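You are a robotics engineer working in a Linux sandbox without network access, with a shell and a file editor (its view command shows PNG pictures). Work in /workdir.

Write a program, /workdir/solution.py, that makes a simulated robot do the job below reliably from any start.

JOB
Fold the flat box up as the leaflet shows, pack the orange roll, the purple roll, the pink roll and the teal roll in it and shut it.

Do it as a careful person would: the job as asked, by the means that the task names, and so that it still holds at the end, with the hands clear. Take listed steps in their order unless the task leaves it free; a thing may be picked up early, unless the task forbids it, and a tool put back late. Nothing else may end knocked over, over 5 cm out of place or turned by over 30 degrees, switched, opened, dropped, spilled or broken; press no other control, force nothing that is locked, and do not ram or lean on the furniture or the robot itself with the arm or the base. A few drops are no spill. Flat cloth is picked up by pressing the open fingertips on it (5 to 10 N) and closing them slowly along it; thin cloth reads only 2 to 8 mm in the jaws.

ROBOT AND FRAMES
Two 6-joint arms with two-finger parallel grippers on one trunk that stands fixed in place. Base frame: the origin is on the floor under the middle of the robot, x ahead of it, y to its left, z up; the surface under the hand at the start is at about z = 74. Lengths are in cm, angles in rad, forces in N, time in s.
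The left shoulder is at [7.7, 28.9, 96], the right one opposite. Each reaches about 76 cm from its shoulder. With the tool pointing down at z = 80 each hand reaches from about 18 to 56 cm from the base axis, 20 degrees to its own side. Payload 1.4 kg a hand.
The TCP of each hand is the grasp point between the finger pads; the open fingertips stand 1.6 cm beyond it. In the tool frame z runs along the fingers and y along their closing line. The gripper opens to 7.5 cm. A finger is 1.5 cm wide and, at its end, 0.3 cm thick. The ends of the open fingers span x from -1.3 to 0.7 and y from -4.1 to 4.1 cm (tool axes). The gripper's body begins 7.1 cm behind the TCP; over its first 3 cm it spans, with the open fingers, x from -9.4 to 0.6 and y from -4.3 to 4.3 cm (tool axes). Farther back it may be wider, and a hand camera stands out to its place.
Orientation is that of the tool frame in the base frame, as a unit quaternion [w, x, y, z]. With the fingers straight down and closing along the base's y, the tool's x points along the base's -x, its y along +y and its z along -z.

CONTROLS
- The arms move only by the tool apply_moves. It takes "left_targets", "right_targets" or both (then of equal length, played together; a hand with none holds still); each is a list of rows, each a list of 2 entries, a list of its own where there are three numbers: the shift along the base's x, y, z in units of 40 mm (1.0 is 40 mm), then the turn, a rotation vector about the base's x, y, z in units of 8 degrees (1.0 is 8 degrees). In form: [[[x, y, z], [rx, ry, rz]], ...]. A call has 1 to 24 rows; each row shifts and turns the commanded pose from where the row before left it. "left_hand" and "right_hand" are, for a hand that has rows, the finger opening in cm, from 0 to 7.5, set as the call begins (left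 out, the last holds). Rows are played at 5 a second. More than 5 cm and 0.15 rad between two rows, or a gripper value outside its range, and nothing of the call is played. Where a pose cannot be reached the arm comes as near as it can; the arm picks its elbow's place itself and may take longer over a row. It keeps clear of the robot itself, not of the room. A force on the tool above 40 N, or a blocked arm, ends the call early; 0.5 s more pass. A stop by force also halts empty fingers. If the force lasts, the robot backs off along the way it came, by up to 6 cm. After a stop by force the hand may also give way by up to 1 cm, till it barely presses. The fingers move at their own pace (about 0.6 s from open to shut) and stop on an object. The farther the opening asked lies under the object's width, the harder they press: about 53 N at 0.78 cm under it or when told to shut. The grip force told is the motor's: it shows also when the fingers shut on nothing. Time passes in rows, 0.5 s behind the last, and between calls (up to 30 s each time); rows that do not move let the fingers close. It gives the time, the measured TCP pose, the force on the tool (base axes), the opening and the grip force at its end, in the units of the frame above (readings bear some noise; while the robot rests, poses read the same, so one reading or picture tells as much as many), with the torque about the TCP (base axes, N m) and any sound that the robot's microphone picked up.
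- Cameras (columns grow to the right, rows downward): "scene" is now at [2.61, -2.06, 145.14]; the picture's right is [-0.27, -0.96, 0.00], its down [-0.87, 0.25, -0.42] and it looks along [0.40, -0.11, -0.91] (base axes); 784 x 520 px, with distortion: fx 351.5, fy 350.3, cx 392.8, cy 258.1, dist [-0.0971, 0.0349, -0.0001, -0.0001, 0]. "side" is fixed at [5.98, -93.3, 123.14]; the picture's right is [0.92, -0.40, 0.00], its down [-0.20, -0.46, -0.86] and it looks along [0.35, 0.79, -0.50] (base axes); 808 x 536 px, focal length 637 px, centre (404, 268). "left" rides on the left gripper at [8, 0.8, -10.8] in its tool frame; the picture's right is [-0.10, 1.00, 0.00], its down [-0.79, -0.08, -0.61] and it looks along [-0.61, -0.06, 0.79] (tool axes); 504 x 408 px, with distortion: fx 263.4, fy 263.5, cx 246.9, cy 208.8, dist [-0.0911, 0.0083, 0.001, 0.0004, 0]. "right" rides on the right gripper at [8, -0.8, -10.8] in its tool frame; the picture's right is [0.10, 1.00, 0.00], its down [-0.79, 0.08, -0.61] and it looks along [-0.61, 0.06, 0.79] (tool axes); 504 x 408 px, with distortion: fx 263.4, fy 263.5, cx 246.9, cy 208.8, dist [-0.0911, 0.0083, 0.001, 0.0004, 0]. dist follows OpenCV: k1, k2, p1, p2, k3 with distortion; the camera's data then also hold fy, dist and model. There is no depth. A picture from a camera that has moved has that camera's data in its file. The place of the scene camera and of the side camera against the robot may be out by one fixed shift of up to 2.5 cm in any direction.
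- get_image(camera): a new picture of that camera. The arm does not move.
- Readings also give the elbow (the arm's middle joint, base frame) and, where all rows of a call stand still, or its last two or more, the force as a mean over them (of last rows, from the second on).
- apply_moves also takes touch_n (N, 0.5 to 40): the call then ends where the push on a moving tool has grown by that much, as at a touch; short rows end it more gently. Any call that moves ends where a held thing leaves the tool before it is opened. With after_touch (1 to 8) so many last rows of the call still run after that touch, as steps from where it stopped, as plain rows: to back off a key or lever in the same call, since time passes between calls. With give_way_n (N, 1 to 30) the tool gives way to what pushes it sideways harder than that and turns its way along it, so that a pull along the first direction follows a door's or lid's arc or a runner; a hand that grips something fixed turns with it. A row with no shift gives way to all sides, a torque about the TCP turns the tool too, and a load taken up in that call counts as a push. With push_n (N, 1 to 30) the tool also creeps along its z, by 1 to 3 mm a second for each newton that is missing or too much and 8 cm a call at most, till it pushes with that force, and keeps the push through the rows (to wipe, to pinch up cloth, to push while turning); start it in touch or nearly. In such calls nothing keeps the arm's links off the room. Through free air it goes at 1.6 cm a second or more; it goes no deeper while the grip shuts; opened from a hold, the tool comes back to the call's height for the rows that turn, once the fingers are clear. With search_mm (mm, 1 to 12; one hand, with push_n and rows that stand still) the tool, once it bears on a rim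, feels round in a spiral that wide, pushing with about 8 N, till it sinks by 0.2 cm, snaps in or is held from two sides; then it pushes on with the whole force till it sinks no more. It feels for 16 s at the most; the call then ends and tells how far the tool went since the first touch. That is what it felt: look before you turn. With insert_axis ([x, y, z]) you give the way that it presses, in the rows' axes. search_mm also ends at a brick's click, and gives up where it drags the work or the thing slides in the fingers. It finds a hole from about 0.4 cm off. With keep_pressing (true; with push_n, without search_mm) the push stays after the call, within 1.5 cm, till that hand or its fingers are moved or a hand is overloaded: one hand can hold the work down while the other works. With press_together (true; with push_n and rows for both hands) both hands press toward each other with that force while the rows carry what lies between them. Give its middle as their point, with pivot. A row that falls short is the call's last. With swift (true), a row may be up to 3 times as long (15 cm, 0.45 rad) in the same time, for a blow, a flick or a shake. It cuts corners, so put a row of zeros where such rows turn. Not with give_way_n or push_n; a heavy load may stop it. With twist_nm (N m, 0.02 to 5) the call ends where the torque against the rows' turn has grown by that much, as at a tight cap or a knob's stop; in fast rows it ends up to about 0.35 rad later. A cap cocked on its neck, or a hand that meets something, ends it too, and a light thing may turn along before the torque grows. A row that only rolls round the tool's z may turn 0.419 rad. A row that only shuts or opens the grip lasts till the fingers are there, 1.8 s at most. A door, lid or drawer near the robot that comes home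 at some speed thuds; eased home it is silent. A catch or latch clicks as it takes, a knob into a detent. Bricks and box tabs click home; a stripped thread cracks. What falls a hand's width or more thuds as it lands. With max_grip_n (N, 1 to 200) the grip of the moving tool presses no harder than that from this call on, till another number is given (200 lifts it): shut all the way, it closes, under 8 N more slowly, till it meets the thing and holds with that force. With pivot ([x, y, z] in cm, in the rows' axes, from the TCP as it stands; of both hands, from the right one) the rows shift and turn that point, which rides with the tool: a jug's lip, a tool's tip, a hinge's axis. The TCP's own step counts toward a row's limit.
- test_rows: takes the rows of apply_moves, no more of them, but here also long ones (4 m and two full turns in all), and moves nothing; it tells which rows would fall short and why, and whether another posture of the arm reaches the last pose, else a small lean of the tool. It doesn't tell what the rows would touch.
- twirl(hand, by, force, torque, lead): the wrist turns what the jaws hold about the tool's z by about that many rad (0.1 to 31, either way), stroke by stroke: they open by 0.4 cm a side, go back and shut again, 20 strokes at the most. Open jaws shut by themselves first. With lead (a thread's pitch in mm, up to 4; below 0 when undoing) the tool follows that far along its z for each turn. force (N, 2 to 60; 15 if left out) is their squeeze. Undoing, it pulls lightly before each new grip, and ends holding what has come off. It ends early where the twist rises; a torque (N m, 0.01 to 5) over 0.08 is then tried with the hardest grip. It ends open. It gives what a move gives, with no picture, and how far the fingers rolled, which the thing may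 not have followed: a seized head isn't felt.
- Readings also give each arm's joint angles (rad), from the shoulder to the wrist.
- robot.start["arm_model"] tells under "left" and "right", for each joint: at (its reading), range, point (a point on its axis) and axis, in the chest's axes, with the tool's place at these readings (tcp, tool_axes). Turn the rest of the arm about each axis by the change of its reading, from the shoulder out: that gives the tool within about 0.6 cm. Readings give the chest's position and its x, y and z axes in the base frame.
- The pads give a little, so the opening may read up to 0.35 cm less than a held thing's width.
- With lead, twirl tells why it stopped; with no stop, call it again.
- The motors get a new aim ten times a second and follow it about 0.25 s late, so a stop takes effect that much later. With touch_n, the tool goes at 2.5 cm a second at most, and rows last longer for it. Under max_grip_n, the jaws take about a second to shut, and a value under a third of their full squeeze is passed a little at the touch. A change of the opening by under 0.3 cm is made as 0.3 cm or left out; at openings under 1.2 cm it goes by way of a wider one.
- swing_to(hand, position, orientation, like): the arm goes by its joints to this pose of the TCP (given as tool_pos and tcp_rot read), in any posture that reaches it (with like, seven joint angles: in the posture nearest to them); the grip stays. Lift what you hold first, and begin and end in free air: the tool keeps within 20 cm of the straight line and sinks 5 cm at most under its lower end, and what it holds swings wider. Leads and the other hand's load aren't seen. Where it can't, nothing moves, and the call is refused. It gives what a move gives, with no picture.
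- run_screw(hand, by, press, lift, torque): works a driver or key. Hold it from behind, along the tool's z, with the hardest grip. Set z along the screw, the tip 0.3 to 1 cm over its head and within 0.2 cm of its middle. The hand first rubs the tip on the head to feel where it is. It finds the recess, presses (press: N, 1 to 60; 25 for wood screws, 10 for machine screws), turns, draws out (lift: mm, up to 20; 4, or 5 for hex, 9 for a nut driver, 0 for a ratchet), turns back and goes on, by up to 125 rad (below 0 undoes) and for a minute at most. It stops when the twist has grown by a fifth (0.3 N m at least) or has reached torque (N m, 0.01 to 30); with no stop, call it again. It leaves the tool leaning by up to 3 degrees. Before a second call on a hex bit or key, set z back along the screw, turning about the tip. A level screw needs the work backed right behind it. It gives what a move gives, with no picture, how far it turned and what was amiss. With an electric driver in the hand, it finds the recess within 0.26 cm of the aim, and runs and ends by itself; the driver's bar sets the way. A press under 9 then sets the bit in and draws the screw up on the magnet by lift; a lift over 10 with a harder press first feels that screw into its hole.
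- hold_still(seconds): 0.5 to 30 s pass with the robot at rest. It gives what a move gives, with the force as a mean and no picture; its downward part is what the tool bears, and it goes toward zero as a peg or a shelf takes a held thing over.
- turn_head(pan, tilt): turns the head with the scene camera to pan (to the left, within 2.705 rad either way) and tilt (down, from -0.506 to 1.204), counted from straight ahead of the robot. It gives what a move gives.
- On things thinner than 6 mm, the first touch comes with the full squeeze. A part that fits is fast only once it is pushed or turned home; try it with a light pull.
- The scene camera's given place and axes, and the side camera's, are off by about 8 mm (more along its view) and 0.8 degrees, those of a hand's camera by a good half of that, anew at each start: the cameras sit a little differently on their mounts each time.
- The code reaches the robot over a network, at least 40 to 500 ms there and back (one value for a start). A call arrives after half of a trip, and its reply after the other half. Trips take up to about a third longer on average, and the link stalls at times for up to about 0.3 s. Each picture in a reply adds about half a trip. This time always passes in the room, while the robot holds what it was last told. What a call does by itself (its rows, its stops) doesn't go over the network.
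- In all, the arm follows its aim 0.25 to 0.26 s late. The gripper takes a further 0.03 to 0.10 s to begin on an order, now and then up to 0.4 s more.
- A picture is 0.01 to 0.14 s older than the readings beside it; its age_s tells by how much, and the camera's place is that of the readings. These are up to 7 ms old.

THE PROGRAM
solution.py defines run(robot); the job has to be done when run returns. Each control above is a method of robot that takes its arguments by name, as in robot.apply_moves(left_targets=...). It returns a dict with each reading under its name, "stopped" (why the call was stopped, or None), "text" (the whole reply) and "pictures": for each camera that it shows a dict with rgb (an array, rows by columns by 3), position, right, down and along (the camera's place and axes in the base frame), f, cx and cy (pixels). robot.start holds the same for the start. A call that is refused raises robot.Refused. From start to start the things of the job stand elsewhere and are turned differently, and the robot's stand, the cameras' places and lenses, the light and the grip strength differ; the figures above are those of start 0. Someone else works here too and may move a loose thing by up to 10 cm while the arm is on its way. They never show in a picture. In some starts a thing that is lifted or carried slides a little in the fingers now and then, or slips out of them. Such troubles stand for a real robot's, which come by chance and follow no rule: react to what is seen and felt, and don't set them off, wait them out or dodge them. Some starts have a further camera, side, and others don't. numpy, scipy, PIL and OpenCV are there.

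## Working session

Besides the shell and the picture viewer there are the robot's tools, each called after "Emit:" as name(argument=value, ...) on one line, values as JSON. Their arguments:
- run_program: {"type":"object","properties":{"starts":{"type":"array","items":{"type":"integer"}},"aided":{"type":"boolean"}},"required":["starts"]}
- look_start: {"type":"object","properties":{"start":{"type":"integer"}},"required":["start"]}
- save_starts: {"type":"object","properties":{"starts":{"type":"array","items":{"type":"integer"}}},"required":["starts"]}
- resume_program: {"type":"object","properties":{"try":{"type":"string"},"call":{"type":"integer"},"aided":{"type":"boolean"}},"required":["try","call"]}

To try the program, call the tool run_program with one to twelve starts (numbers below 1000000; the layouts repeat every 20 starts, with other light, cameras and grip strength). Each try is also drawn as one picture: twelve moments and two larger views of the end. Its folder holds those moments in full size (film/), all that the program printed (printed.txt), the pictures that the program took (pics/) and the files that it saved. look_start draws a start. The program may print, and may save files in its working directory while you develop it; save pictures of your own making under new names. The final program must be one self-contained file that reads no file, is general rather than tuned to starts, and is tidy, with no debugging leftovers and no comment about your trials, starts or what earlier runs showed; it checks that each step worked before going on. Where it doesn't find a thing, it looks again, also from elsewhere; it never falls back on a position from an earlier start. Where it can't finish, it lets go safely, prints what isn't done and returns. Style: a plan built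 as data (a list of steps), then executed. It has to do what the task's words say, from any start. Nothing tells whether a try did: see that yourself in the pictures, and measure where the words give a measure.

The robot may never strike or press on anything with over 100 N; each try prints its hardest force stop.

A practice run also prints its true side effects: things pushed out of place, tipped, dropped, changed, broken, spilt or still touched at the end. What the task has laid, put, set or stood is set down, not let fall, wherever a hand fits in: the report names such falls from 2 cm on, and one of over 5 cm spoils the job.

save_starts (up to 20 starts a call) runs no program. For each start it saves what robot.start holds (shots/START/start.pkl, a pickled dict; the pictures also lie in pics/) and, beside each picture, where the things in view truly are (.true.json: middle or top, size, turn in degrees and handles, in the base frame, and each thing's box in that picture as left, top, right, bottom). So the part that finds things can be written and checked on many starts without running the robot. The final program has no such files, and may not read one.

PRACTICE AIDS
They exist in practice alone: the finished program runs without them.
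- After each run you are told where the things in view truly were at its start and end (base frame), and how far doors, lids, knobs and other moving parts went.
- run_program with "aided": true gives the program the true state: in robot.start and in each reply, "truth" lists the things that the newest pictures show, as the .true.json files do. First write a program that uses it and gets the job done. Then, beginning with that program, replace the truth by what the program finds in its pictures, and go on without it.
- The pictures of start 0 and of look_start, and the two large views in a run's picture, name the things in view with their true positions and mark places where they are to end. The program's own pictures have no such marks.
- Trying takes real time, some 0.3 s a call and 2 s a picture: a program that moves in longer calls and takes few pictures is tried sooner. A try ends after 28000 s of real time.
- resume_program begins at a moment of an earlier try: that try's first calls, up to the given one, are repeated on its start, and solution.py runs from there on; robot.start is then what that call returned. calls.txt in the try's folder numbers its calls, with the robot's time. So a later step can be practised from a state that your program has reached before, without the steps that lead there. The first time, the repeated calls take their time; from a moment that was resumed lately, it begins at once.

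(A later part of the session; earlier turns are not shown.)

```bash
cd /workdir; cat src/c_robot.py src/d_fold.py
```

```text
# ---------------------------------------------------------------- moving the arms

STIFFNESS = vec(8000, 8000, 8000, 1000, 1000, 1000)        # of the motors, N cm / rad
FLEX = vec(2, 2, 3, 10, 10, 10) * 1e-5                     # of what the motors do not read, rad / N cm
STICTION = vec(.005, -.003, .016, .0115, .014, .012)       # how far friction lets a joint trail, rad
STICTION_BY_REACH = vec(0, .00065, 0, 0, 0, 0)             # more of it for each cm that the wrist is out
MOST_GIVE = .42                                            # a joint that trails by much more counts as blocked, rad
SAG = vec(0, .0025, .005, 0, 0, 0)
PLATFORM = vec(-40, -42, 79), vec(16.6, 42, 86)             # corners of the plate that carries the arms
PARKED = {"left": vec(.2, -.3, .4, .9, 0, 0), "right": vec(-1, -.3, .4, .9, 0, 0)}
ERRORS = {"left": slice(3, 9), "right": slice(9, 15), "scene": slice(15, 21)}


class Stopped(Failed):
    """The robot ended a move early."""


def wrench(force, lever=(0, 0, 0)):
    """A force that acts at lever from the TCP."""
    return np.r_[force, np.cross(lever, force)]


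def block_distance(points, low, high):
    return np.linalg.norm(np.maximum(np.maximum(low - points, points - high), 0), axis=-1)


class Arm(Linkage):
    """One arm. Its true joints are the read ones plus an offset that the hand camera measures."""

    def __init__(self, name, start):
        points = np.array(start["arm_model"][name]["point"]) @ np.array(start["chest axes"]) + start["chest position"]
        super().__init__(vec(*points[0, :2], points[1, 2]))
        self.name = name
        self.offset = np.zeros(6)
        self.mounts = []
        self.unsure = False
        self.read(start)
        self.accept()
        (p, R), view = self.reading, View(start["pictures"][name])
        self.camera = R.T @ (view.eye - p), R.T @ view.R

    def read(self, reply):
        w, *xyz = reply[self.name + "_tcp_rot"]
        self.reading = vec(*reply[self.name + "_tool_pos"]), Rotation.from_quat([*xyz, w]).as_matrix()
        self.felt = vec(*reply[self.name + "_force"], *np.multiply(reply[self.name + "_torque"], 100))
        self.opening = reply[self.name + "_opening"]
        self.squeeze = reply[self.name + "_finger_force"]

    def accept(self):
        """Take the measured pose as the commanded one, as the robot does after a stop."""
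        self.told = self.reading
        self.aim = self.joints(*self.reading)
        self.slack, self.trim, self.load = np.zeros((3, 6))

    @property
    def q(self):
        q = self.joints(*self.reading) + self.offset
        torque = self.jacobian(q).T @ self.felt
        friction = 1.15 * self.stiction(q) * STIFFNESS
        return q + FLEX * (torque - np.clip(torque, -friction, friction))

    @property
    def now(self):
        return self.pose(self.q)

    @property
    def goal(self):
        return self.aim + self.offset

    def tip_error(self):
        """How far the fingertips are from where they were sent."""
        (p, R), (goal, axes) = self.now, self.pose(self.goal)
        return p - goal + TIP * (R - axes)[:, 2]

    def stiction(self, q):
        return STICTION + STICTION_BY_REACH * max(np.linalg.norm((self.frames(q)[0][4] - self.base)[:2]), 8)

    def margin(self, q):
        """How far joints are from their limits; negative where they cannot be reached."""
        q = q - self.offset
        return np.nan_to_num(np.minimum(q - LOWEST, HIGHEST - q).min(-1), nan=-1)

    def raised(self, q, by):
        """Joints that have the hand higher up, its fingers swung outward where the reach asks for it."""
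        p, R = self.pose(q)
        options = [self.joints(p + UP * by, turn(np.cross(p - self.base, UP) / 45, lean) @ R) for lean in (0, 6, 15, 30, 50)]
        return next((o for o in options if self.margin(o) > .02), q)

    def give(self, q, load):
        """How far the joints yield to a load that the hand exerts."""
        places, axes, p, _ = self.frames(q)
        return (np.cross(axes, p[..., None, :] - places) @ load[:3] + axes @ load[3:]) * (1 / STIFFNESS + FLEX)

    def command(self, q, load):
        """The pose to command so that the arm, for all its friction, gets to joints q and exerts load there."""
        aim = q - self.offset
        self.slack = np.clip(self.slack + 400 * (aim - self.aim), -1, 1)
        self.aim, self.load = aim, load
        give = self.give(q, load)
        ahead = aim + self.slack * self.stiction(q) - SAG + self.trim + give / max(1, np.abs(give).max() / MOST_GIVE)
        self.told = self.pose(np.clip(ahead, LOWEST + .004, HIGHEST - .004))
        return self.told


class Robot:
    """The two arms, and what is known of the things round them."""

    def __init__(self, api):
        self.api = api
        self.arms = {name: Arm(name, api.start) for name in HANDS}
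        self.box = None
        self.leaflet = None
        self.bracing = None
        self.low_things = []
        self.clicks = 0
        self.scene_error = np.zeros(6)
        self.doubt = np.diag(np.r_[np.zeros(15), 1.5, 1.5, 1.5, .012, .012, .012] ** 2)
        for name, arm in self.arms.items():
            J = arm.jacobian(arm.q)[:3]
            self.doubt[ERRORS[name], ERRORS[name]] = np.linalg.inv(np.diag(np.radians([1.5, 3, 3, 4, 2.5, 2.5]) ** -2) + J.T @ J)

    def take(self, reply):
        for arm in self.arms.values():
            arm.read(reply)
        self.clicks += str(reply.get("heard")).count("click")
        return reply

    def play(self, paths, grips=None, loads=None, squeeze=None, wait=0, again=2):
        """Play joint paths, one row a point. A hand's load grows to the given one over the first rows."""
        count = max(map(len, paths.values())) + wait
        poses = {}
        for name, path in paths.items():
            arm = self.arms[name]
            if arm.margin(np.array(path)).min() < -.03:
                raise Failed(f"the {name} arm cannot reach there")
        for name, path in paths.items():
            arm = self.arms[name]
            before, after = arm.load, (loads or {}).get(name, np.zeros(6))
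            shares = np.minimum(1, np.arange(1, count + 1) / min(4, count))[:, None]
            ramp = after if np.ndim(after) == 2 else before + (after - before) * shares
            poses[name] = [arm.told] + [arm.command(path[min(i, len(path) - 1)], ramp[min(i, len(ramp) - 1)])
                                        for i in range(count)]
        rows = {name: [] for name in paths}
        for i in range(count):
            steps = {name: (p[i + 1][0] - p[i][0], rotation_vector(p[i + 1][1] @ p[i][1].T)) for name, p in poses.items()}
            parts = 1 + int(max(max(np.linalg.norm(a) / 4.5, np.linalg.norm(b) / .14) for a, b in steps.values()))
            for name, (a, b) in steps.items():
                rows[name] += [[list(a / 4 / parts), list(np.degrees(b) / 8 / parts)]] * parts
        options = {name + "_hand": float(np.clip(width, 0, 7.5)) for name, width in (grips or {}).items()}
        if squeeze:
            options["max_grip_n"] = squeeze
        beyond = max(np.linalg.norm(arm.told[0] - arm.pose(arm.aim)[0]) for arm in map(self.arms.get, paths))
        size = 24 if beyond < 7.5 else 2
        for i in range(0, max(map(len, rows.values())), size):
            reply = self.take(self.api.apply_moves(**{n + "_targets": r[i:i + size] for n, r in rows.items()}, **options))
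            options = {}
            trouble = reply["stopped"] or next((f"{k}: {v}" for k, v in reply.items() if "out of reach" in k), None)
            if trouble:
                break
        else:
            return reply
        jolt = "force on the tool" in trouble and all(np.linalg.norm(self.arms[name].felt[:3]) < 12 for name in paths)
        self.recover(trouble, bool(reply["stopped"]), paths)
        if not again or not (jolt or "left the tool" in trouble):
            raise Stopped(trouble)
        rest = {name: path[np.abs(np.array(path) - self.arms[name].q).sum(1).argmin():] for name, path in paths.items()}
        return self.play(rest, grips, loads, squeeze, wait, again - 1)

    def recover(self, trouble, both, paths):
        """Take up the commands again after a stop, and with them the press of a hand that held the box."""
        holder = self.bracing if both and self.bracing and self.bracing.name not in paths else None
        hold = holder and (holder.goal, holder.load)
        for name, arm in self.arms.items():
            if both or name in paths or name in trouble:
                arm.accept()
                arm.unsure |= "reach" in trouble
        for share in (.5, 1) if holder else ():
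            self.play({holder.name: [hold[0]]}, loads={holder.name: share * hold[1]}, wait=2)

    def move(self, arm, *poses, step=1.5, swing=5, grip=None, load=None, **options):
        """Move one hand through poses on straight lines, by step cm or swing degrees a row at most."""
        path, last = [], arm.pose(arm.goal)
        for pose in poses or [last]:
            angle = np.degrees(np.linalg.norm(rotation_vector(pose[1] @ last[1].T)))
            count = max(1, int(np.ceil(max(np.linalg.norm(pose[0] - last[0]) / step, angle / swing))))
            path += [arm.joints(*between(last, pose, (i + 1) / count)) for i in range(count)]
            last = pose
        return self.play({arm.name: path}, None if grip is None else {arm.name: grip},
                         None if load is None else {arm.name: load}, **options)

    def settle(self, arm, within=.12, tries=4, most=.03):
        """Trim the command until the hand is where it was sent."""
        for _ in range(tries):
            error = arm.goal - arm.q
            effects = arm.jacobian(arm.q, arm.now[0] + TIP * arm.now[1][:, 2]) * error * vec(1, 1, 1, 8, 8, 8)[:, None]
            if np.linalg.norm(effects.sum(1)) < within:
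                return
            wrong = np.linalg.norm(effects, axis=0) > within / 2
            arm.trim = np.clip(arm.trim + error * (wrong & (arm.slack * np.sign(error) > .9)), -most, most)
            arm.slack = np.where(wrong, np.sign(error), arm.slack)
            self.move(arm, load=arm.load, wait=1)

    def land(self, arm, pose, gap=.6):
        """Lower the hand in short steps until it touches; how much higher than pose it does."""
        self.move(arm, lifted(pose, gap), step=.5, wait=1)
        for height in np.arange(gap, -2.5, -.3):
            p, R = arm.now
            above = (p - pose[0] + TIP * (R - pose[1])[:, 2])[2]
            if arm.felt[2] > 5.5 or above > height + .85:
                return above
            self.move(arm, lifted(pose, height - .3), wait=1)
        raise Failed("the fingers found nothing to stand on")

    def rise(self, arm, by=5):
        self.play({arm.name: [arm.raised(arm.goal, height) for height in np.linspace(0, by, int(by) + 1)[1:]]})

    def other(self, arm):
        return self.arms["left" if arm.name == "right" else "right"]

    def clearance(self, arm, q, opening, box=None, touching=(), other=True, press=0, graze=1):
        """How far the arm stays from everything at joints q. The fingers may be on the panels named in touching."""
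        q = np.nan_to_num(q)
        centres, radii = arm.balls(q, opening)
        soft = centres[..., 2:] - TABLE
        if box or self.box:
            soft = np.concatenate([soft, (box or self.box).distances(centres)], -1)
        if touching:
            soft[..., :2 * len(FINGER_BALLS), :] += np.where(np.isin(["base"] + NAMES, ["base", *touching]), np.inf, graze)
        soft = soft.min(-1)
        as_told = arm.balls(q - arm.offset + arm.give(q, wrench(-1.2 * press * UP)), opening)[0]
        gaps = [soft, block_distance(centres, *PLATFORM) - .5, block_distance(as_told, *PLATFORM) - .5]
        own = np.linalg.norm(centres[..., None, :] - centres[..., None, UPPER_BALLS, :], axis=-1).min(-1) - 6.5
        own[..., UPPER_BALLS.start:UPPER_BALLS.stop + 7] = np.inf
        gaps.append(own)
        if self.leaflet is not None:
            gaps.append((centres - self.leaflet[0]) @ self.leaflet[1])
        for middle, radius, top in self.low_things:
            out = np.maximum(np.linalg.norm(centres[..., :2] - middle[:2], axis=-1) - radius, 0)
            gaps.append(np.hypot(out, np.maximum(centres[..., 2] - top, 0)))
        if other is not False:
            partner = self.other(arm)
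            joints, width = (partner.goal[None], partner.opening) if other is True else (other[~np.isnan(other).any(1)], WIDE)
            places, sizes = partner.balls(joints, width)
            places, sizes = places.reshape(-1, 3), np.tile(sizes, len(places))
            squares = (centres ** 2).sum(-1)[..., None] + (places ** 2).sum(-1) - 2 * centres @ places.T
            gaps.append((np.sqrt(np.maximum(squares, 0)) - sizes).min(-1) - 2.7)
        return (np.min(gaps, 0) - radii).min(-1)

    def travel(self, arm, pose, grip=None):
        """Go to a pose through free air, round whatever is in the way."""
        start, end = arm.goal, arm.joints(*pose)
        if arm.margin(end) < 0:
            raise Failed(f"the {arm.name} arm cannot reach there")
        width = max(arm.opening, grip or 0)

        def line(*stops):
            return np.concatenate([np.linspace(a, b, 2 + int(np.abs((b - a) * vec(55, 45, 40, 30, 28, 22)).max() / 2.5))[1:]
                                   for a, b in zip(stops, stops[1:])])

        raised = arm.raised
        ends = self.clearance(arm, np.array([start, end]), width)
        routes = [()] + [(raised(start, a), raised(end, b)) for a, b in ((4, 4), (9, 9), (3, 14), (14, 3), (18, 18))]
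        random = np.random.default_rng(0)
        for _ in range(150):
            via = np.clip(raised((start + end) / 2, 8) + random.normal(0, .4, 6), LOWEST + .1, HIGHEST - .1)
            routes.append((raised(start, random.uniform(0, 14)), via, raised(end, random.uniform(0, 14))))
        best = -np.inf, None
        for route in routes:
            path = line(start, *route, end)
            steps = np.arange(1, len(path) + 1)
            wanted = np.minimum(2.5, np.minimum(ends[0] - .2 + .2 * steps, ends[1] - .4 + .2 * steps[::-1]))
            spare = (self.clearance(arm, path, width) - wanted).min()
            best = max(best, (spare, path), key=lambda pair: pair[0])
            if spare >= 0:
                break
        if best[0] < -1.5:
            raise Failed(f"no free way for the {arm.name} hand")
        arm.trim = np.zeros(6)
        self.play({arm.name: best[1]}, None if grip is None else {arm.name: grip}, wait=2)
        if arm.unsure:
            *xyz, w = Rotation.from_matrix(arm.told[1]).as_quat()
            self.take(self.api.swing_to(hand=arm.name, position=list(arm.told[0]), orientation=[w, *xyz]))
            arm.unsure = False

    def park(self, arm):
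        self.travel(arm, arm.pose(PARKED[arm.name]), WIDE)

    def make_way(self, arm, poses):
        """Park the other hand if it is near any of these poses."""
        partner = self.other(arm)
        q = arm.joints(np.array([p for p, _ in poses]), np.array([R for _, R in poses]))
        centres = [each.balls(joints, WIDE)[0].reshape(-1, 3) for each, joints in ((arm, q), (partner, partner.goal))]
        if np.nanmin(np.linalg.norm(centres[0][:, None] - centres[1], axis=-1)) < 18:
            self.park(partner)

    # ------------------------------------------------------------ looking

    def view(self, camera):
        """A new picture. A hand camera's pose is corrected by all that is known of its arm."""
        view = View(self.api.get_image(camera=camera)["pictures"][camera])
        if camera in self.arms:
            arm = self.arms[camera]
            place, axes = arm.camera
            arm.reading = placed(view.eye, view.R @ axes.T, place)
            if len(arm.mounts) < 5 and (arm.opening > 5 or not arm.mounts):
                arm.mounts.append(mount_shift(view, arm.reading, arm.opening))
            p, R = arm.now
            view.eye, view.R = p + R @ (place + np.median(arm.mounts, 0)), R @ axes
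        else:
            view.shift(self.scene_error)
        balls = [[part[:-4 if name == camera else None] for part in arm.balls(arm.q, arm.opening)]
                 for name, arm in self.arms.items()]
        view.balls = np.vstack([b[0] for b in balls]), np.concatenate([b[1] for b in balls]) + .1
        return view

    def look(self, camera, ranges=None, slid=.6):
        """Measure the box with a camera, and with it that camera's own errors.

        ranges gives for each crease in doubt the span that its angle may lie in;
        slid is how far the box may have moved.
        """
        view, box, ranges = self.view(camera), self.box, ranges or {}
        link = np.zeros((6, 21))
        link[:, :3] = -np.array([[*X, 0, 0, 0], [*Y, 0, 0, 0], np.radians([*np.cross(UP, view.eye - box.origin), *UP])]).T
        arm = self.arms.get(camera)
        link[:, ERRORS[camera]] = arm.jacobian(arm.q, view.eye) if arm else np.eye(6)
        loose = {name: 3.0 for name in NAMES[1:] if box.angles[name] and name not in ranges}
        tries = []
        for far in (slid, 2.5 + slid):
            doubt = self.doubt + np.diag(np.r_[far, far, 3 * far, np.zeros(18)] ** 2)
            prior = link @ doubt @ link.T + np.diag(vec(.15, .15, .15, .007, .007, .007) ** 2)
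            fit = best_fit(view, box, prior, loose if arm else {}, ranges)
            tries.append((fit.score - 8 * len(tries), fit, doubt, prior))
            if fit.agree > .8 * fit.count:
                break
        _, fit, doubt, prior = max(tries, key=lambda each: each[0])
        self.seen = fit
        if not fit.good:
            raise Failed("the box is not seen where it should be")
        gain = doubt @ link.T @ np.linalg.inv(prior)
        change = gain @ fit.change
        self.doubt = doubt - gain @ (prior - fit.spread) @ gain.T
        for name, each in self.arms.items():
            each.offset = each.offset + change[ERRORS[name]]
        self.scene_error = self.scene_error + change[ERRORS["scene"]]
        self.box = Box(box.place + change[:3], fit.box.angles)
        return fit


# ---------------------------------------------------------------- placing a hand

def tool(line, roll=0, lean=0, flip=1):
    """Fingers down and closing along the level way line. roll lifts the finger on that side,
    lean swings the fingers to the left of line, and flip = -1 puts the camera on the other side."""
    y = line * flip
    return turn(np.cross(line, UP), roll) @ turn(line, lean) @ np.c_[np.cross(UP, y), y, -UP]


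def placed(point, R, tip=(0, 0, TIP)):
    """The pose that brings a point of the tool to a point in the room."""
    return point - R @ np.asarray(tip, float), R


def lifted(pose, by):
    return pose[0] + UP * by, pose[1]


def merit(robot, arm, poses, opening=WIDE, **options):
    """How well the arm takes all these poses: negative if one is out of reach or not clear."""
    q = arm.joints(np.array([p for p, _ in poses]), np.array([R for _, R in poses]))
    margin = arm.margin(q).min()
    if margin < 0 or np.abs(np.diff(q[:, 5])).max(initial=0) > 2.5:
        return margin - 9
    return min(margin * 10 - .4, robot.clearance(arm, q, opening, **{'touching': NAMES, **options}).min())


def choose(options, rate, what):
    """The option with the highest rating, which has to be positive."""
    options = list(options)
    ratings = [rate(option) for option in options]
    if max(ratings) <= 0:
        raise Failed(f"no way to {what}")
    return options[int(np.argmax(ratings))]
```

```bash
cd /workdir; cat src/e_roll.py src/f_twist.py
```

```text
# ---------------------------------------------------------------- folding a panel off the table

STICKS, SLIDES = 36, 62  # slants between a panel and a pad: below one its edge sticks, above the other it slides
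PRESS, INWARD = 22, 2    # how the thumb bears on the card, N
CREASE_YIELD = 1.25      # N cm for each cm of crease
CREASE_LENGTH = {name: 3.5 if "ear" in name else 15 if "wing" in name else 14.4 if name == "flap" else 16 for name in NAMES}
WIDTH = {"far side": 3.92, "near side": 3.92, "front wall": 3.89, "wall top": .68, "inner wall": 3.71,
         "back wall": 3.92, "lid": 16.27, "flap": 3.1, "far wing": 3.1, "near wing": 3.1}


def springs_back_to(angle):
    return np.maximum(.6 * (angle - 13), 0)


def crease_torque(name, angle, rest):
    return CREASE_YIELD * CREASE_LENGTH[name] * np.clip((angle - rest) / (15 + rest / 1.5), -1, 1)


def heading(degrees):
    return vec(cos(degrees), sin(degrees))


def cross(a, b):
    return a[0] * b[1] - a[1] * b[0]


class Section:
    """A hand in a cut across a chain of panels. Points are (out, up) from the first crease, which lies on the table."""

    def __init__(self, robot, arm, chain, along, lean, flip):
        self.robot, self.arm, self.chain = robot, arm, chain
        self.along, self.lean, self.flip = along, lean, flip
        self.widths = np.array([WIDTH[name] for name in chain])
        self.aim()

    def aim(self):
        middle, self.axis = self.robot.box.crease(self.chain[0])
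        self.axis = unit(self.axis * [1, 1, 0])
        self.middle, self.out = middle + self.axis * self.along, np.cross(UP, self.axis)
        self.rests = np.array([self.robot.box.angles[name] for name in self.chain])

    def point(self, out, up):
        return self.middle + self.out * out + UP * up

    def pose(self, point, roll, side=0, back=0):
        """The hand with its fingertips' line through point, which lies side cm outward of the jaws' middle."""
        R = tool(self.out, roll, self.lean, self.flip)
        corner = .55 * np.sign(self.lean * self.flip)
        return placed(self.point(*(point + back * heading(roll + 90))), R, (corner, self.flip * side, TIP))

    def thumbed(self, roll, opening, thumb, back=0):
        return self.pose(thumb, roll, -opening / 2, back)

    def load(self, pose, point, force, twist=0):
        """A force (out, up) at a point, and a torque that folds."""
        return wrench(self.out * force[0] + UP * force[1], self.point(*point) - pose[0]) + np.r_[0, 0, 0, self.axis * twist]

    def bent(self, total):
        """The creases' angles where they share alike in raising the last panel to this angle."""
        return self.rests + (total - self.rests.sum()) / len(self.chain)

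    def corners(self, angles):
        slopes = np.cumsum(angles)
        return np.cumsum(np.c_[np.r_[0, self.widths * cos(slopes)], np.r_[0, self.widths * sin(slopes)]], 0)

    def edge(self, angles):
        """The outer rim of the last panel's edge."""
        return self.corners(angles)[-1] + HALF * heading(sum(angles) - 90)

    def grip(self, total, inset, depth, steepest=90):
        """The roll, the opening and the thumb's place that hold the panel at an angle; None if there are none.

        The thumb stands inset from the crease. The edge sticks depth up the other pad until the panel slants
        enough to let it slide.
        """
        roll, way, deep = 0, heading(total), .38 * self.widths.sum()

        def roll_for(depth):
            roll = np.degrees(np.arctan2(*edge[::-1]) - np.arcsin(min(1, depth / np.linalg.norm(edge))))
            return roll if total - roll < 90 else np.degrees(np.arctan2(*(edge - depth * way)[::-1]))

        for _ in range(2):
            thumb = vec(-inset, HALF + .28 * sin(np.clip(roll, 0, steepest)))
            edge = self.edge(self.bent(total)) - thumb
            roll = roll_for(np.interp(total - roll_for(depth), (SLIDES, SLIDES + 25), (depth, deep)))
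        locked, roll = roll > steepest > total - SLIDES, min(roll, steepest)
        opening = edge @ heading(roll) if total - roll < 90 else cross(edge, way) / sin(total - roll)
        return None if locked or opening < 1.3 or edge @ heading(roll) < .45 else (roll, opening, thumb)

    def pinch(self, angles, roll, depth, back=0):
        """With the edge depth up the outer pad and the inner fingertip on the panel: the pose and the opening."""
        slant = min(sum(angles) - roll, 90)
        opening = (depth * cos(slant) + 2 * HALF) / sin(slant)
        return self.pose(self.edge(angles), roll, opening / 2, back - depth), opening

    def bending(self, pose, angles, press):
        """The load that bends the creases while it keeps the first one on the table."""
        return self.load(pose, (0, 0), (0, -press), crease_torque(self.chain[0], angles[0], self.rests[0]))

    def room(self, poses, opening, press=5, also=()):
        """For each pose how well the arm takes it; negative if it does not."""
        q = self.arm.joints(np.array([p for p, _ in poses]), np.array([R for _, R in poses]))
        touching = [PANELS[self.chain[0]][0]] + family(self.chain[0]) + list(also)
        return np.minimum(self.arm.margin(q) * 10 - .5, self.robot.clearance(self.arm, q, opening, None, touching, False, press) - .3)


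def sections(robot, chain, alongs=(0, -1.5, 1.5, -3, 3), leans=(0, -10, 10, -20, 20)):
    return [Section(robot, arm, chain, along, lean, flip)
            for arm in robot.arms.values() for along in alongs for lean in leans for flip in (1, -1)]


def first_grip(cut):
    """How far behind the crease the thumb can stand, and how far up the other pad the edge then lies."""
    width, rest = cut.widths.sum(), cut.rests.sum()
    depth = np.clip(cut.edge(cut.rests)[1], 0, (.38 if rest < 50 else .6) * width)
    return next(d for d in np.arange(width + 1.5 - .6 * (rest < 50), 0, -.05) if cut.grip(rest, d, depth)[1] < 6.6), depth


def best_section(robot, chain):
    """The hand and its place that fold a chain best, and a rating that is negative if none does."""
    cuts = sections(robot, chain)
    inset, depth = first_grip(cuts[0])
    first, opening, thumb = cuts[0].grip(cuts[0].rests.sum(), inset, depth)
    rolls = np.r_[first, np.arange(38, first, -5.)[::-1]]

    def rate(cut):
        poses = [cut.thumbed(first, opening, thumb, 7)] + [cut.thumbed(roll, opening, thumb) for roll in rolls]
        rooms = np.minimum.accumulate(cut.room(poses, WIDE, PRESS))[1:]
        cut.steepest, room = rolls[rooms > 0].max(initial=0), rooms[rolls >= 20][0]
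        leaning = abs(cut.lean) / (45 if depth > .6 else 4)
        return room if room < 0 else max(.01, min(room, 1.5) + cut.steepest / 12 - leaning - abs(cut.along) / 20)

    return max(((rate(cut), cut) for cut in cuts), key=lambda pair: pair[0])


def plant_thumb(robot, chain):
    """Press one finger on the card behind a crease, with the other just outside the panel's edge."""
    rating, cut = best_section(robot, chain)
    if rating < 0:
        raise Failed(f"no way to fold the {chain[-1]}")
    arm, (inset, depth) = cut.arm, first_grip(cut)
    roll, opening, thumb = cut.grip(cut.rests.sum(), inset, depth)
    roll -= 1.5
    note("thumb", chain, arm.name, cut.along, cut.lean, cut.flip, cut.steepest, f"rest {cut.rests.sum():.0f} inset {inset:.1f} depth {depth:.1f}")
    robot.make_way(arm, [cut.thumbed(roll, opening, thumb, 7), cut.thumbed(cut.steepest, opening, thumb)])
    robot.travel(arm, cut.thumbed(roll, opening, thumb, 7), WIDE)
    robot.look(arm.name)
    cut.aim()
    robot.move(arm, cut.thumbed(roll, opening + .2, thumb, 1.2), step=1, wait=1)
    robot.settle(arm, .25)
    cut.middle += UP * robot.land(arm, cut.thumbed(roll, opening + .2, thumb))
    down = cut.thumbed(roll, opening, thumb)
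    robot.move(arm, down, load=cut.load(down, thumb, (0, -2)), grip=opening - .2, squeeze=20, wait=3)
    for share in (.5, 1):
        robot.move(arm, load=cut.load(down, thumb, (0, -PRESS * share)), wait=3)
    return cut, inset, depth


def lift_thumb(robot, cut, inset, roll, reached):
    thumb = vec(-inset, 2 * HALF)
    back = cut.thumbed(np.clip(roll, 12, 25), WIDE, thumb)
    robot.move(cut.arm, back, swing=7, load=cut.load(back, thumb, (0, -.6 * PRESS)), grip=WIDE, wait=2)
    robot.move(cut.arm, load=cut.load(back, thumb, (0, -1)), wait=3)
    robot.rise(cut.arm)
    robot.box = robot.box.folded(dict(zip(cut.chain, np.maximum(cut.rests, springs_back_to(cut.bent(reached))))))


def fold(robot, chain):
    """Start a flat panel's fold: with the thumb planted, the other finger carries its edge up by friction."""
    cut, inset, depth = plant_thumb(robot, chain)
    arm, reached, waits = cut.arm, cut.rests.sum(), 0
    roll, opening, thumb = cut.grip(reached, inset, depth)
    robot.move(arm, load=cut.load(arm.pose(arm.goal), thumb, (-INWARD, -PRESS)), grip=0, squeeze=20 if reached < 3 else 11, wait=3)
    trace(f"total {reached:.0f} roll {roll:.0f} opening {opening:.2f} wider {arm.opening + .25 - opening:.2f} inset {inset:.2f}")
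    inset += np.clip(arm.opening + .25 - opening, -.8, .3)
    while waits < 3 and inset > .2:
        total = next((t for t in reached + vec(10, 7, 4) if t < 70 and cut.grip(t, inset, depth, cut.steepest)), None)
        if total is None:
            break
        roll, opening, thumb = cut.grip(total, inset, depth, cut.steepest)
        goal = cut.thumbed(roll, opening, thumb)
        try:
            robot.move(arm, goal, swing=4.5, load=cut.load(goal, thumb, (-INWARD, -PRESS), 25))
        except Stopped:
            break
        wider = arm.opening + .25 - opening
        trace(f"total {total:.0f} roll {roll:.0f} opening {opening:.2f} wider {wider:.2f} inset {inset:.2f}")
        if wider < -.7:
            break
        if wider < 0:
            inset += wider / cos(roll)
            cut.middle += cut.out * wider / cos(roll)
        reached, waits = (reached, waits + 1) if wider > .4 else (total, 0)
    lift_thumb(robot, cut, inset, roll, reached)


def flatten(robot, chain, most):
    """Push a steep panel over to the angle most: with the thumb planted, the other fingertip pushes its face."""
    cut, inset, depth = plant_thumb(robot, chain)
    arm, reached, roll = cut.arm, cut.rests.sum(), 0
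    for total in np.linspace(reached, most, 8)[1:]:
        grip = cut.grip(total, inset, depth, cut.steepest)
        if not grip:
            break
        roll, opening, thumb = grip
        goal = cut.thumbed(roll, opening, thumb)
        try:
            robot.move(arm, goal, swing=4.5, grip=opening - .25, squeeze=20, load=cut.load(goal, thumb, (-INWARD, -PRESS), 10), wait=1)
        except Stopped:
            break
        trace(f"total {total:.0f} roll {roll:.0f} opening {opening:.2f} wider {arm.opening + .25 - opening:.2f} inset {inset:.2f}")
        reached = total
    lift_thumb(robot, cut, inset, roll, reached)


def take_edge(robot, cut, roll, depth, closed, press):
    """Straddle a raised edge and shut the jaws on it, while the panel rises to the angles closed."""
    arm = cut.arm
    robot.travel(arm, cut.pinch(cut.rests, roll, depth, depth + 5)[0], 6)
    robot.look(arm.name)
    cut.aim()
    pose, opening = cut.pinch(cut.rests, roll, depth)
    robot.move(arm, cut.pinch(cut.rests, roll, depth, depth + 1)[0], step=1, grip=opening + 1.2, wait=1)
    robot.settle(arm, .25)
    if cut.edge(cut.rests)[1] - depth * cos(roll) < .4:
        cut.middle += UP * robot.land(arm, pose)
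    else:
        robot.move(arm, pose, step=.4, wait=2)
    for share in (1 / 3, 2 / 3, 1):
        cut.middle += UP * .1
        angles = cut.rests + (closed - cut.rests) * share
        pose, opening = cut.pinch(angles, roll, depth)
        robot.move(arm, pose, load=cut.bending(pose, angles, press), grip=opening * (opening > 1.2), squeeze=200, step=.6, wait=2)


def steer(robot, cut, start, end, depth, press, wait=0):
    """Bend a pinched panel's chain from one set of angles to another."""
    count = max(1, int(np.ceil(max(np.abs(np.cumsum(end - start)).max() / 20, np.linalg.norm(cut.edge(end) - cut.edge(start)) / 5))))
    for i in range(count):
        stages = [start + (end - start) * (i + share) / count for share in (.25, .5, .75, 1)]
        poses = [cut.pinch(angles, sum(angles) - 90, depth)[0] for angles in stages]
        robot.move(cut.arm, *poses, swing=9, step=3, load=cut.bending(poses[-1], stages[-1], press), wait=wait * (i == count - 1))
        cut.rests = np.maximum(cut.rests, springs_back_to(stages[-1]))


def curl(robot, chain, most=165):
    """Pinch a raised panel and turn it over, so that it springs back to a steep angle."""
    press, rolls = 5 * len(chain), np.arange(-25, most - 89, 5.)

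    def depth_at(cut, roll):
        return min(2.2, (cut.edge(cut.rests)[1] + HALF) / cos(roll), (cut.widths[-1] - .6) * sin(cut.rests.sum() - roll))

    def rate(cut):
        turning = cut.room([cut.pinch(cut.bent(90 + roll), roll, 2)[0] for roll in rolls], 1)
        entering = cut.room([cut.pinch(cut.rests, roll, depth_at(cut, roll), back)[0] for roll in rolls[:6] for back in (0, 6)], 6)
        starts = np.flatnonzero(np.minimum(turning[:6], entering.reshape(-1, 2).min(1)) > 0)
        if not len(starts):
            return -1
        first = starts[np.abs(rolls[starts] - np.clip(cut.rests.sum() - 40, -25, 0)).argmin()]
        cut.rolls = rolls[first], rolls[first + np.argmax(np.r_[turning[first:], -1] < 0) - 1]
        return cut.rolls[1] - .4 * max(cut.rolls[0] - cut.rests.sum() + 40, 0) - abs(cut.lean) / 6 - abs(cut.along) / 3

    cut = choose(sections(robot, chain, leans=range(-30, 31, 10)), rate, f"turn the {chain[-1]} over")
    arm, (first, last) = cut.arm, cut.rolls
    depth = depth_at(cut, first)
    note("curl", chain, arm.name, cut.along, cut.lean, cut.flip, cut.rolls, round(depth, 1))
    closed, over = cut.bent(90 + first), cut.bent(90 + last)
    robot.make_way(arm, [cut.pinch(cut.bent(90 + roll), roll, depth, back)[0] for roll in (first, last / 2, last) for back in (0, 7)])
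    take_edge(robot, cut, first, depth, closed, press)
    steer(robot, cut, closed, over, depth, press, wait=2)
    eased = cut.bent(max(cut.rests.sum(), 90 + first))
    steer(robot, cut, over, eased, depth, 1, wait=1)
    robot.move(arm, grip=3, wait=3)
    robot.move(arm, cut.pinch(eased, sum(eased) - 90, depth, depth + 4)[0], step=1.2, grip=4)
    robot.box = robot.box.folded(dict(zip(chain, cut.rests)))
    return cut


# ---------------------------------------------------------------- folding a raised panel, with the other hand holding the box

def joints_of(arm, poses):
    return arm.joints(np.array([p for p, _ in poses]), np.array([R for _, R in poses]))


def pinched(box, name, point, way, flip, back=0):
    """The hand with its fingertips round a point of a panel, pointing along way (both as on the flat blank)."""
    R = box.turns[NAMES.index(name)] @ np.c_[np.cross(UP * flip, way), UP * flip, way]
    return placed(box.on(name, point), R, (0, 0, TIP + back))


def brace_pose(robot, arm, spots, partner, press=5, later=()):
    """A pose that presses the shut fingers on one of these spots, clear of the partner's joints; None if there is none."""
    if robot.bracing is arm and robot.clearance(arm, arm.goal, 0, touching=NAMES, other=partner) > 0:
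        return arm.pose(arm.goal)
    slants = [(roll, lean) for roll in (0, 15, -15, 30, -30, 45, -45) for lean in (0, 20, -20, -40)]
    options = [(placed(robot.box.at((*spot, 2 * HALF)[:3]), tool(turn(UP, heading) @ X, *slant)), np.hypot(*slant))
               for spot in spots for heading in range(0, 360, 30) for slant in slants]
    q = np.array([joints_of(arm, [lifted(pose, by) for pose, _ in options]) for by in (0, 5)])
    ratings = np.minimum(arm.margin(q).min(0) * 10 - .6, 2)
    flat = [name for name, R in zip(NAMES, robot.box.turns) if R[2, 2] > cos(15)]
    flat += [name for name, gap in zip(NAMES, robot.box.distances(options[0][0][0] + TIP * options[0][0][1][:, 2])) if gap < 1.5]
    for i in np.flatnonzero(ratings > 0):
        ratings[i] = min(ratings[i], robot.clearance(arm, q[:, i], 0, None, flat, partner, press, -.5).min(),
                         *(robot.clearance(arm, q[0, i], 0, box, flat, False, 0, .3) for box in later))
    ratings += (ratings > 0) * (1 - np.array([slant for _, slant in options]) / 50)
    return options[ratings.argmax()][0] if ratings.max() > 0 else None


def brace(robot, arm, pose, press=5, slant=0):
    """Hold the box down with one hand."""
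    if pose is None:
        raise Failed("no way to hold the box")
    if robot.bracing is arm and np.allclose(pose[0], arm.pose(arm.goal)[0]):
        return
    let_go(robot)
    note("brace", arm.name, ((pose[0] + TIP * pose[1][:, 2] - robot.box.origin) @ robot.box.R).round(1), (pose[1][:, 2] @ robot.box.R).round(1))
    robot.make_way(arm, [pose, lifted(pose, 6)])
    robot.travel(arm, lifted(pose, 5), 0)
    pose = lifted(pose, robot.land(arm, pose))
    for force in np.r_[np.arange(7, press - 2, 7), press + vec(0, 3, 6, 9)]:
        robot.move(arm, pose, load=wrench((slant - UP) * force, TIP * pose[1][:, 2]), wait=2)
        if arm.felt[2] > .75 * press and force >= press:
            break
    robot.bracing = arm


def let_go(robot):
    arm, robot.bracing = robot.bracing, None
    if arm:
        robot.move(arm, wait=4)
        robot.rise(arm)


def ear_grips(name):
    """Ways to pinch an ear near its end (point, way, flip), each with the angle at which the inner finger meets the side."""
    side, end = np.sign(PANELS[name][1])
    out, depth = 4.05 if end > 0 else 3.65, 1.75
    for slant in (0, -12, 12, -25, -35):
        way = vec(-side * cos(slant), end * sin(slant), 0)
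        for flip in (1, -1):
            edge_slant = slant + 45 * (np.cross(UP * flip, way)[1] * end > 0)
            room = out - .55 - depth * np.tan(np.radians(edge_slant))
            yield (vec(side * (12.07 - depth), end * (8.3 + out), 0), way, flip), min(180 - np.degrees(np.arctan2(.9, room)), 165)


def fold_ear(robot, name):
    """Pinch an ear from above and turn it until it nearly lies on its side wall; it springs back to about a right angle."""
    rest, wall = robot.box.angles[name], PANELS[name][0]

    def turned(grip, angle):
        return pinched(robot.box.folded({wall: 90, name: angle}), name, *grip)

    def astride(grip, angle, back):
        return placed(robot.box.on(name, grip[0]), turned(grip, angle)[1], (0, 0, TIP + back))

    def span(arm, grip, most):
        angles = np.arange(most, rest - 1, -7.)[::-1]
        q = joints_of(arm, [turned(grip, angle) for angle in angles] + [astride(grip, angle, 6) for angle in angles[:5]])
        room = np.minimum(arm.margin(q) * 10 - .6, robot.clearance(arm, q, 3, None, [name, wall], False) - .5)
        for first in np.flatnonzero(np.minimum(room[:5], room[len(angles):]) > 0)[:1]:
            angles = angles[first:first + np.argmax(np.r_[room[first:len(angles)], -1] < 0)]
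            if springs_back_to(angles[-1]) > max(rest + 2, 70):
                yield angles[-1] - first - 4 * abs(grip[1][1]) - 3 * (robot.bracing is arm), arm, grip, angles

    side = np.sign(PANELS[name][1][0])
    spots = [(-6 * side, 15.5), (0, 15.5), (-6 * side, 11), (-5 * side, -5), (-5 * side, -18)]
    options = [option for arm in robot.arms.values() for grip, most in ear_grips(name) for option in span(arm, grip, most)]
    for _, arm, grip, angles in sorted(options, key=lambda option: -option[0])[:8]:
        poses = [astride(grip, angles[0], 6), lifted(turned(grip, 90), 4)] + [turned(grip, angle) for angle in angles[::-3]]
        hold = brace_pose(robot, robot.other(arm), spots, joints_of(arm, poses))
        if hold is not None:
            break
    else:
        raise Failed(f"no way to turn the {name}")
    note("ear", name, arm.name, *grip, angles[[0, -1]])
    brace(robot, robot.other(arm), hold)
    robot.travel(arm, astride(grip, angles[0], 6), 5.5)
    robot.look(arm.name)
    robot.move(arm, astride(grip, angles[0], 3), step=1, wait=1)
    robot.settle(arm, .25)
    robot.move(arm, astride(grip, angles[0], 0), step=.7, wait=1)
    robot.move(arm, turned(grip, angles[0]), step=.5, grip=0, squeeze=200, wait=4)
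    if arm.opening < .08 and not globals().get("MOCK"):
        raise Failed(f"the fingers missed the {name}")
    axis, done = robot.box.folded({wall: 90}).crease(name)[1], 1
    while done < len(angles) and arm.felt[3:] @ -axis < 25:
        stop = max(min(done + 7, len(angles) - 3), done + 1)
        robot.move(arm, *(turned(grip, angle) for angle in angles[done:stop]), swing=8, load=np.r_[0, 0, 0, 4 * axis], wait=1)
        done = stop
    rest = max(rest, springs_back_to(angles[done - 1]))
    robot.box = robot.box.folded({name: rest})
    robot.move(arm, *(turned(grip, angle) for angle in np.linspace(angles[done - 1], rest, 11)), astride(grip, rest, 0), swing=8, wait=1)
    robot.move(arm, grip=3, wait=3)
    robot.move(arm, astride(grip, rest, 3.5), step=1.2)
```

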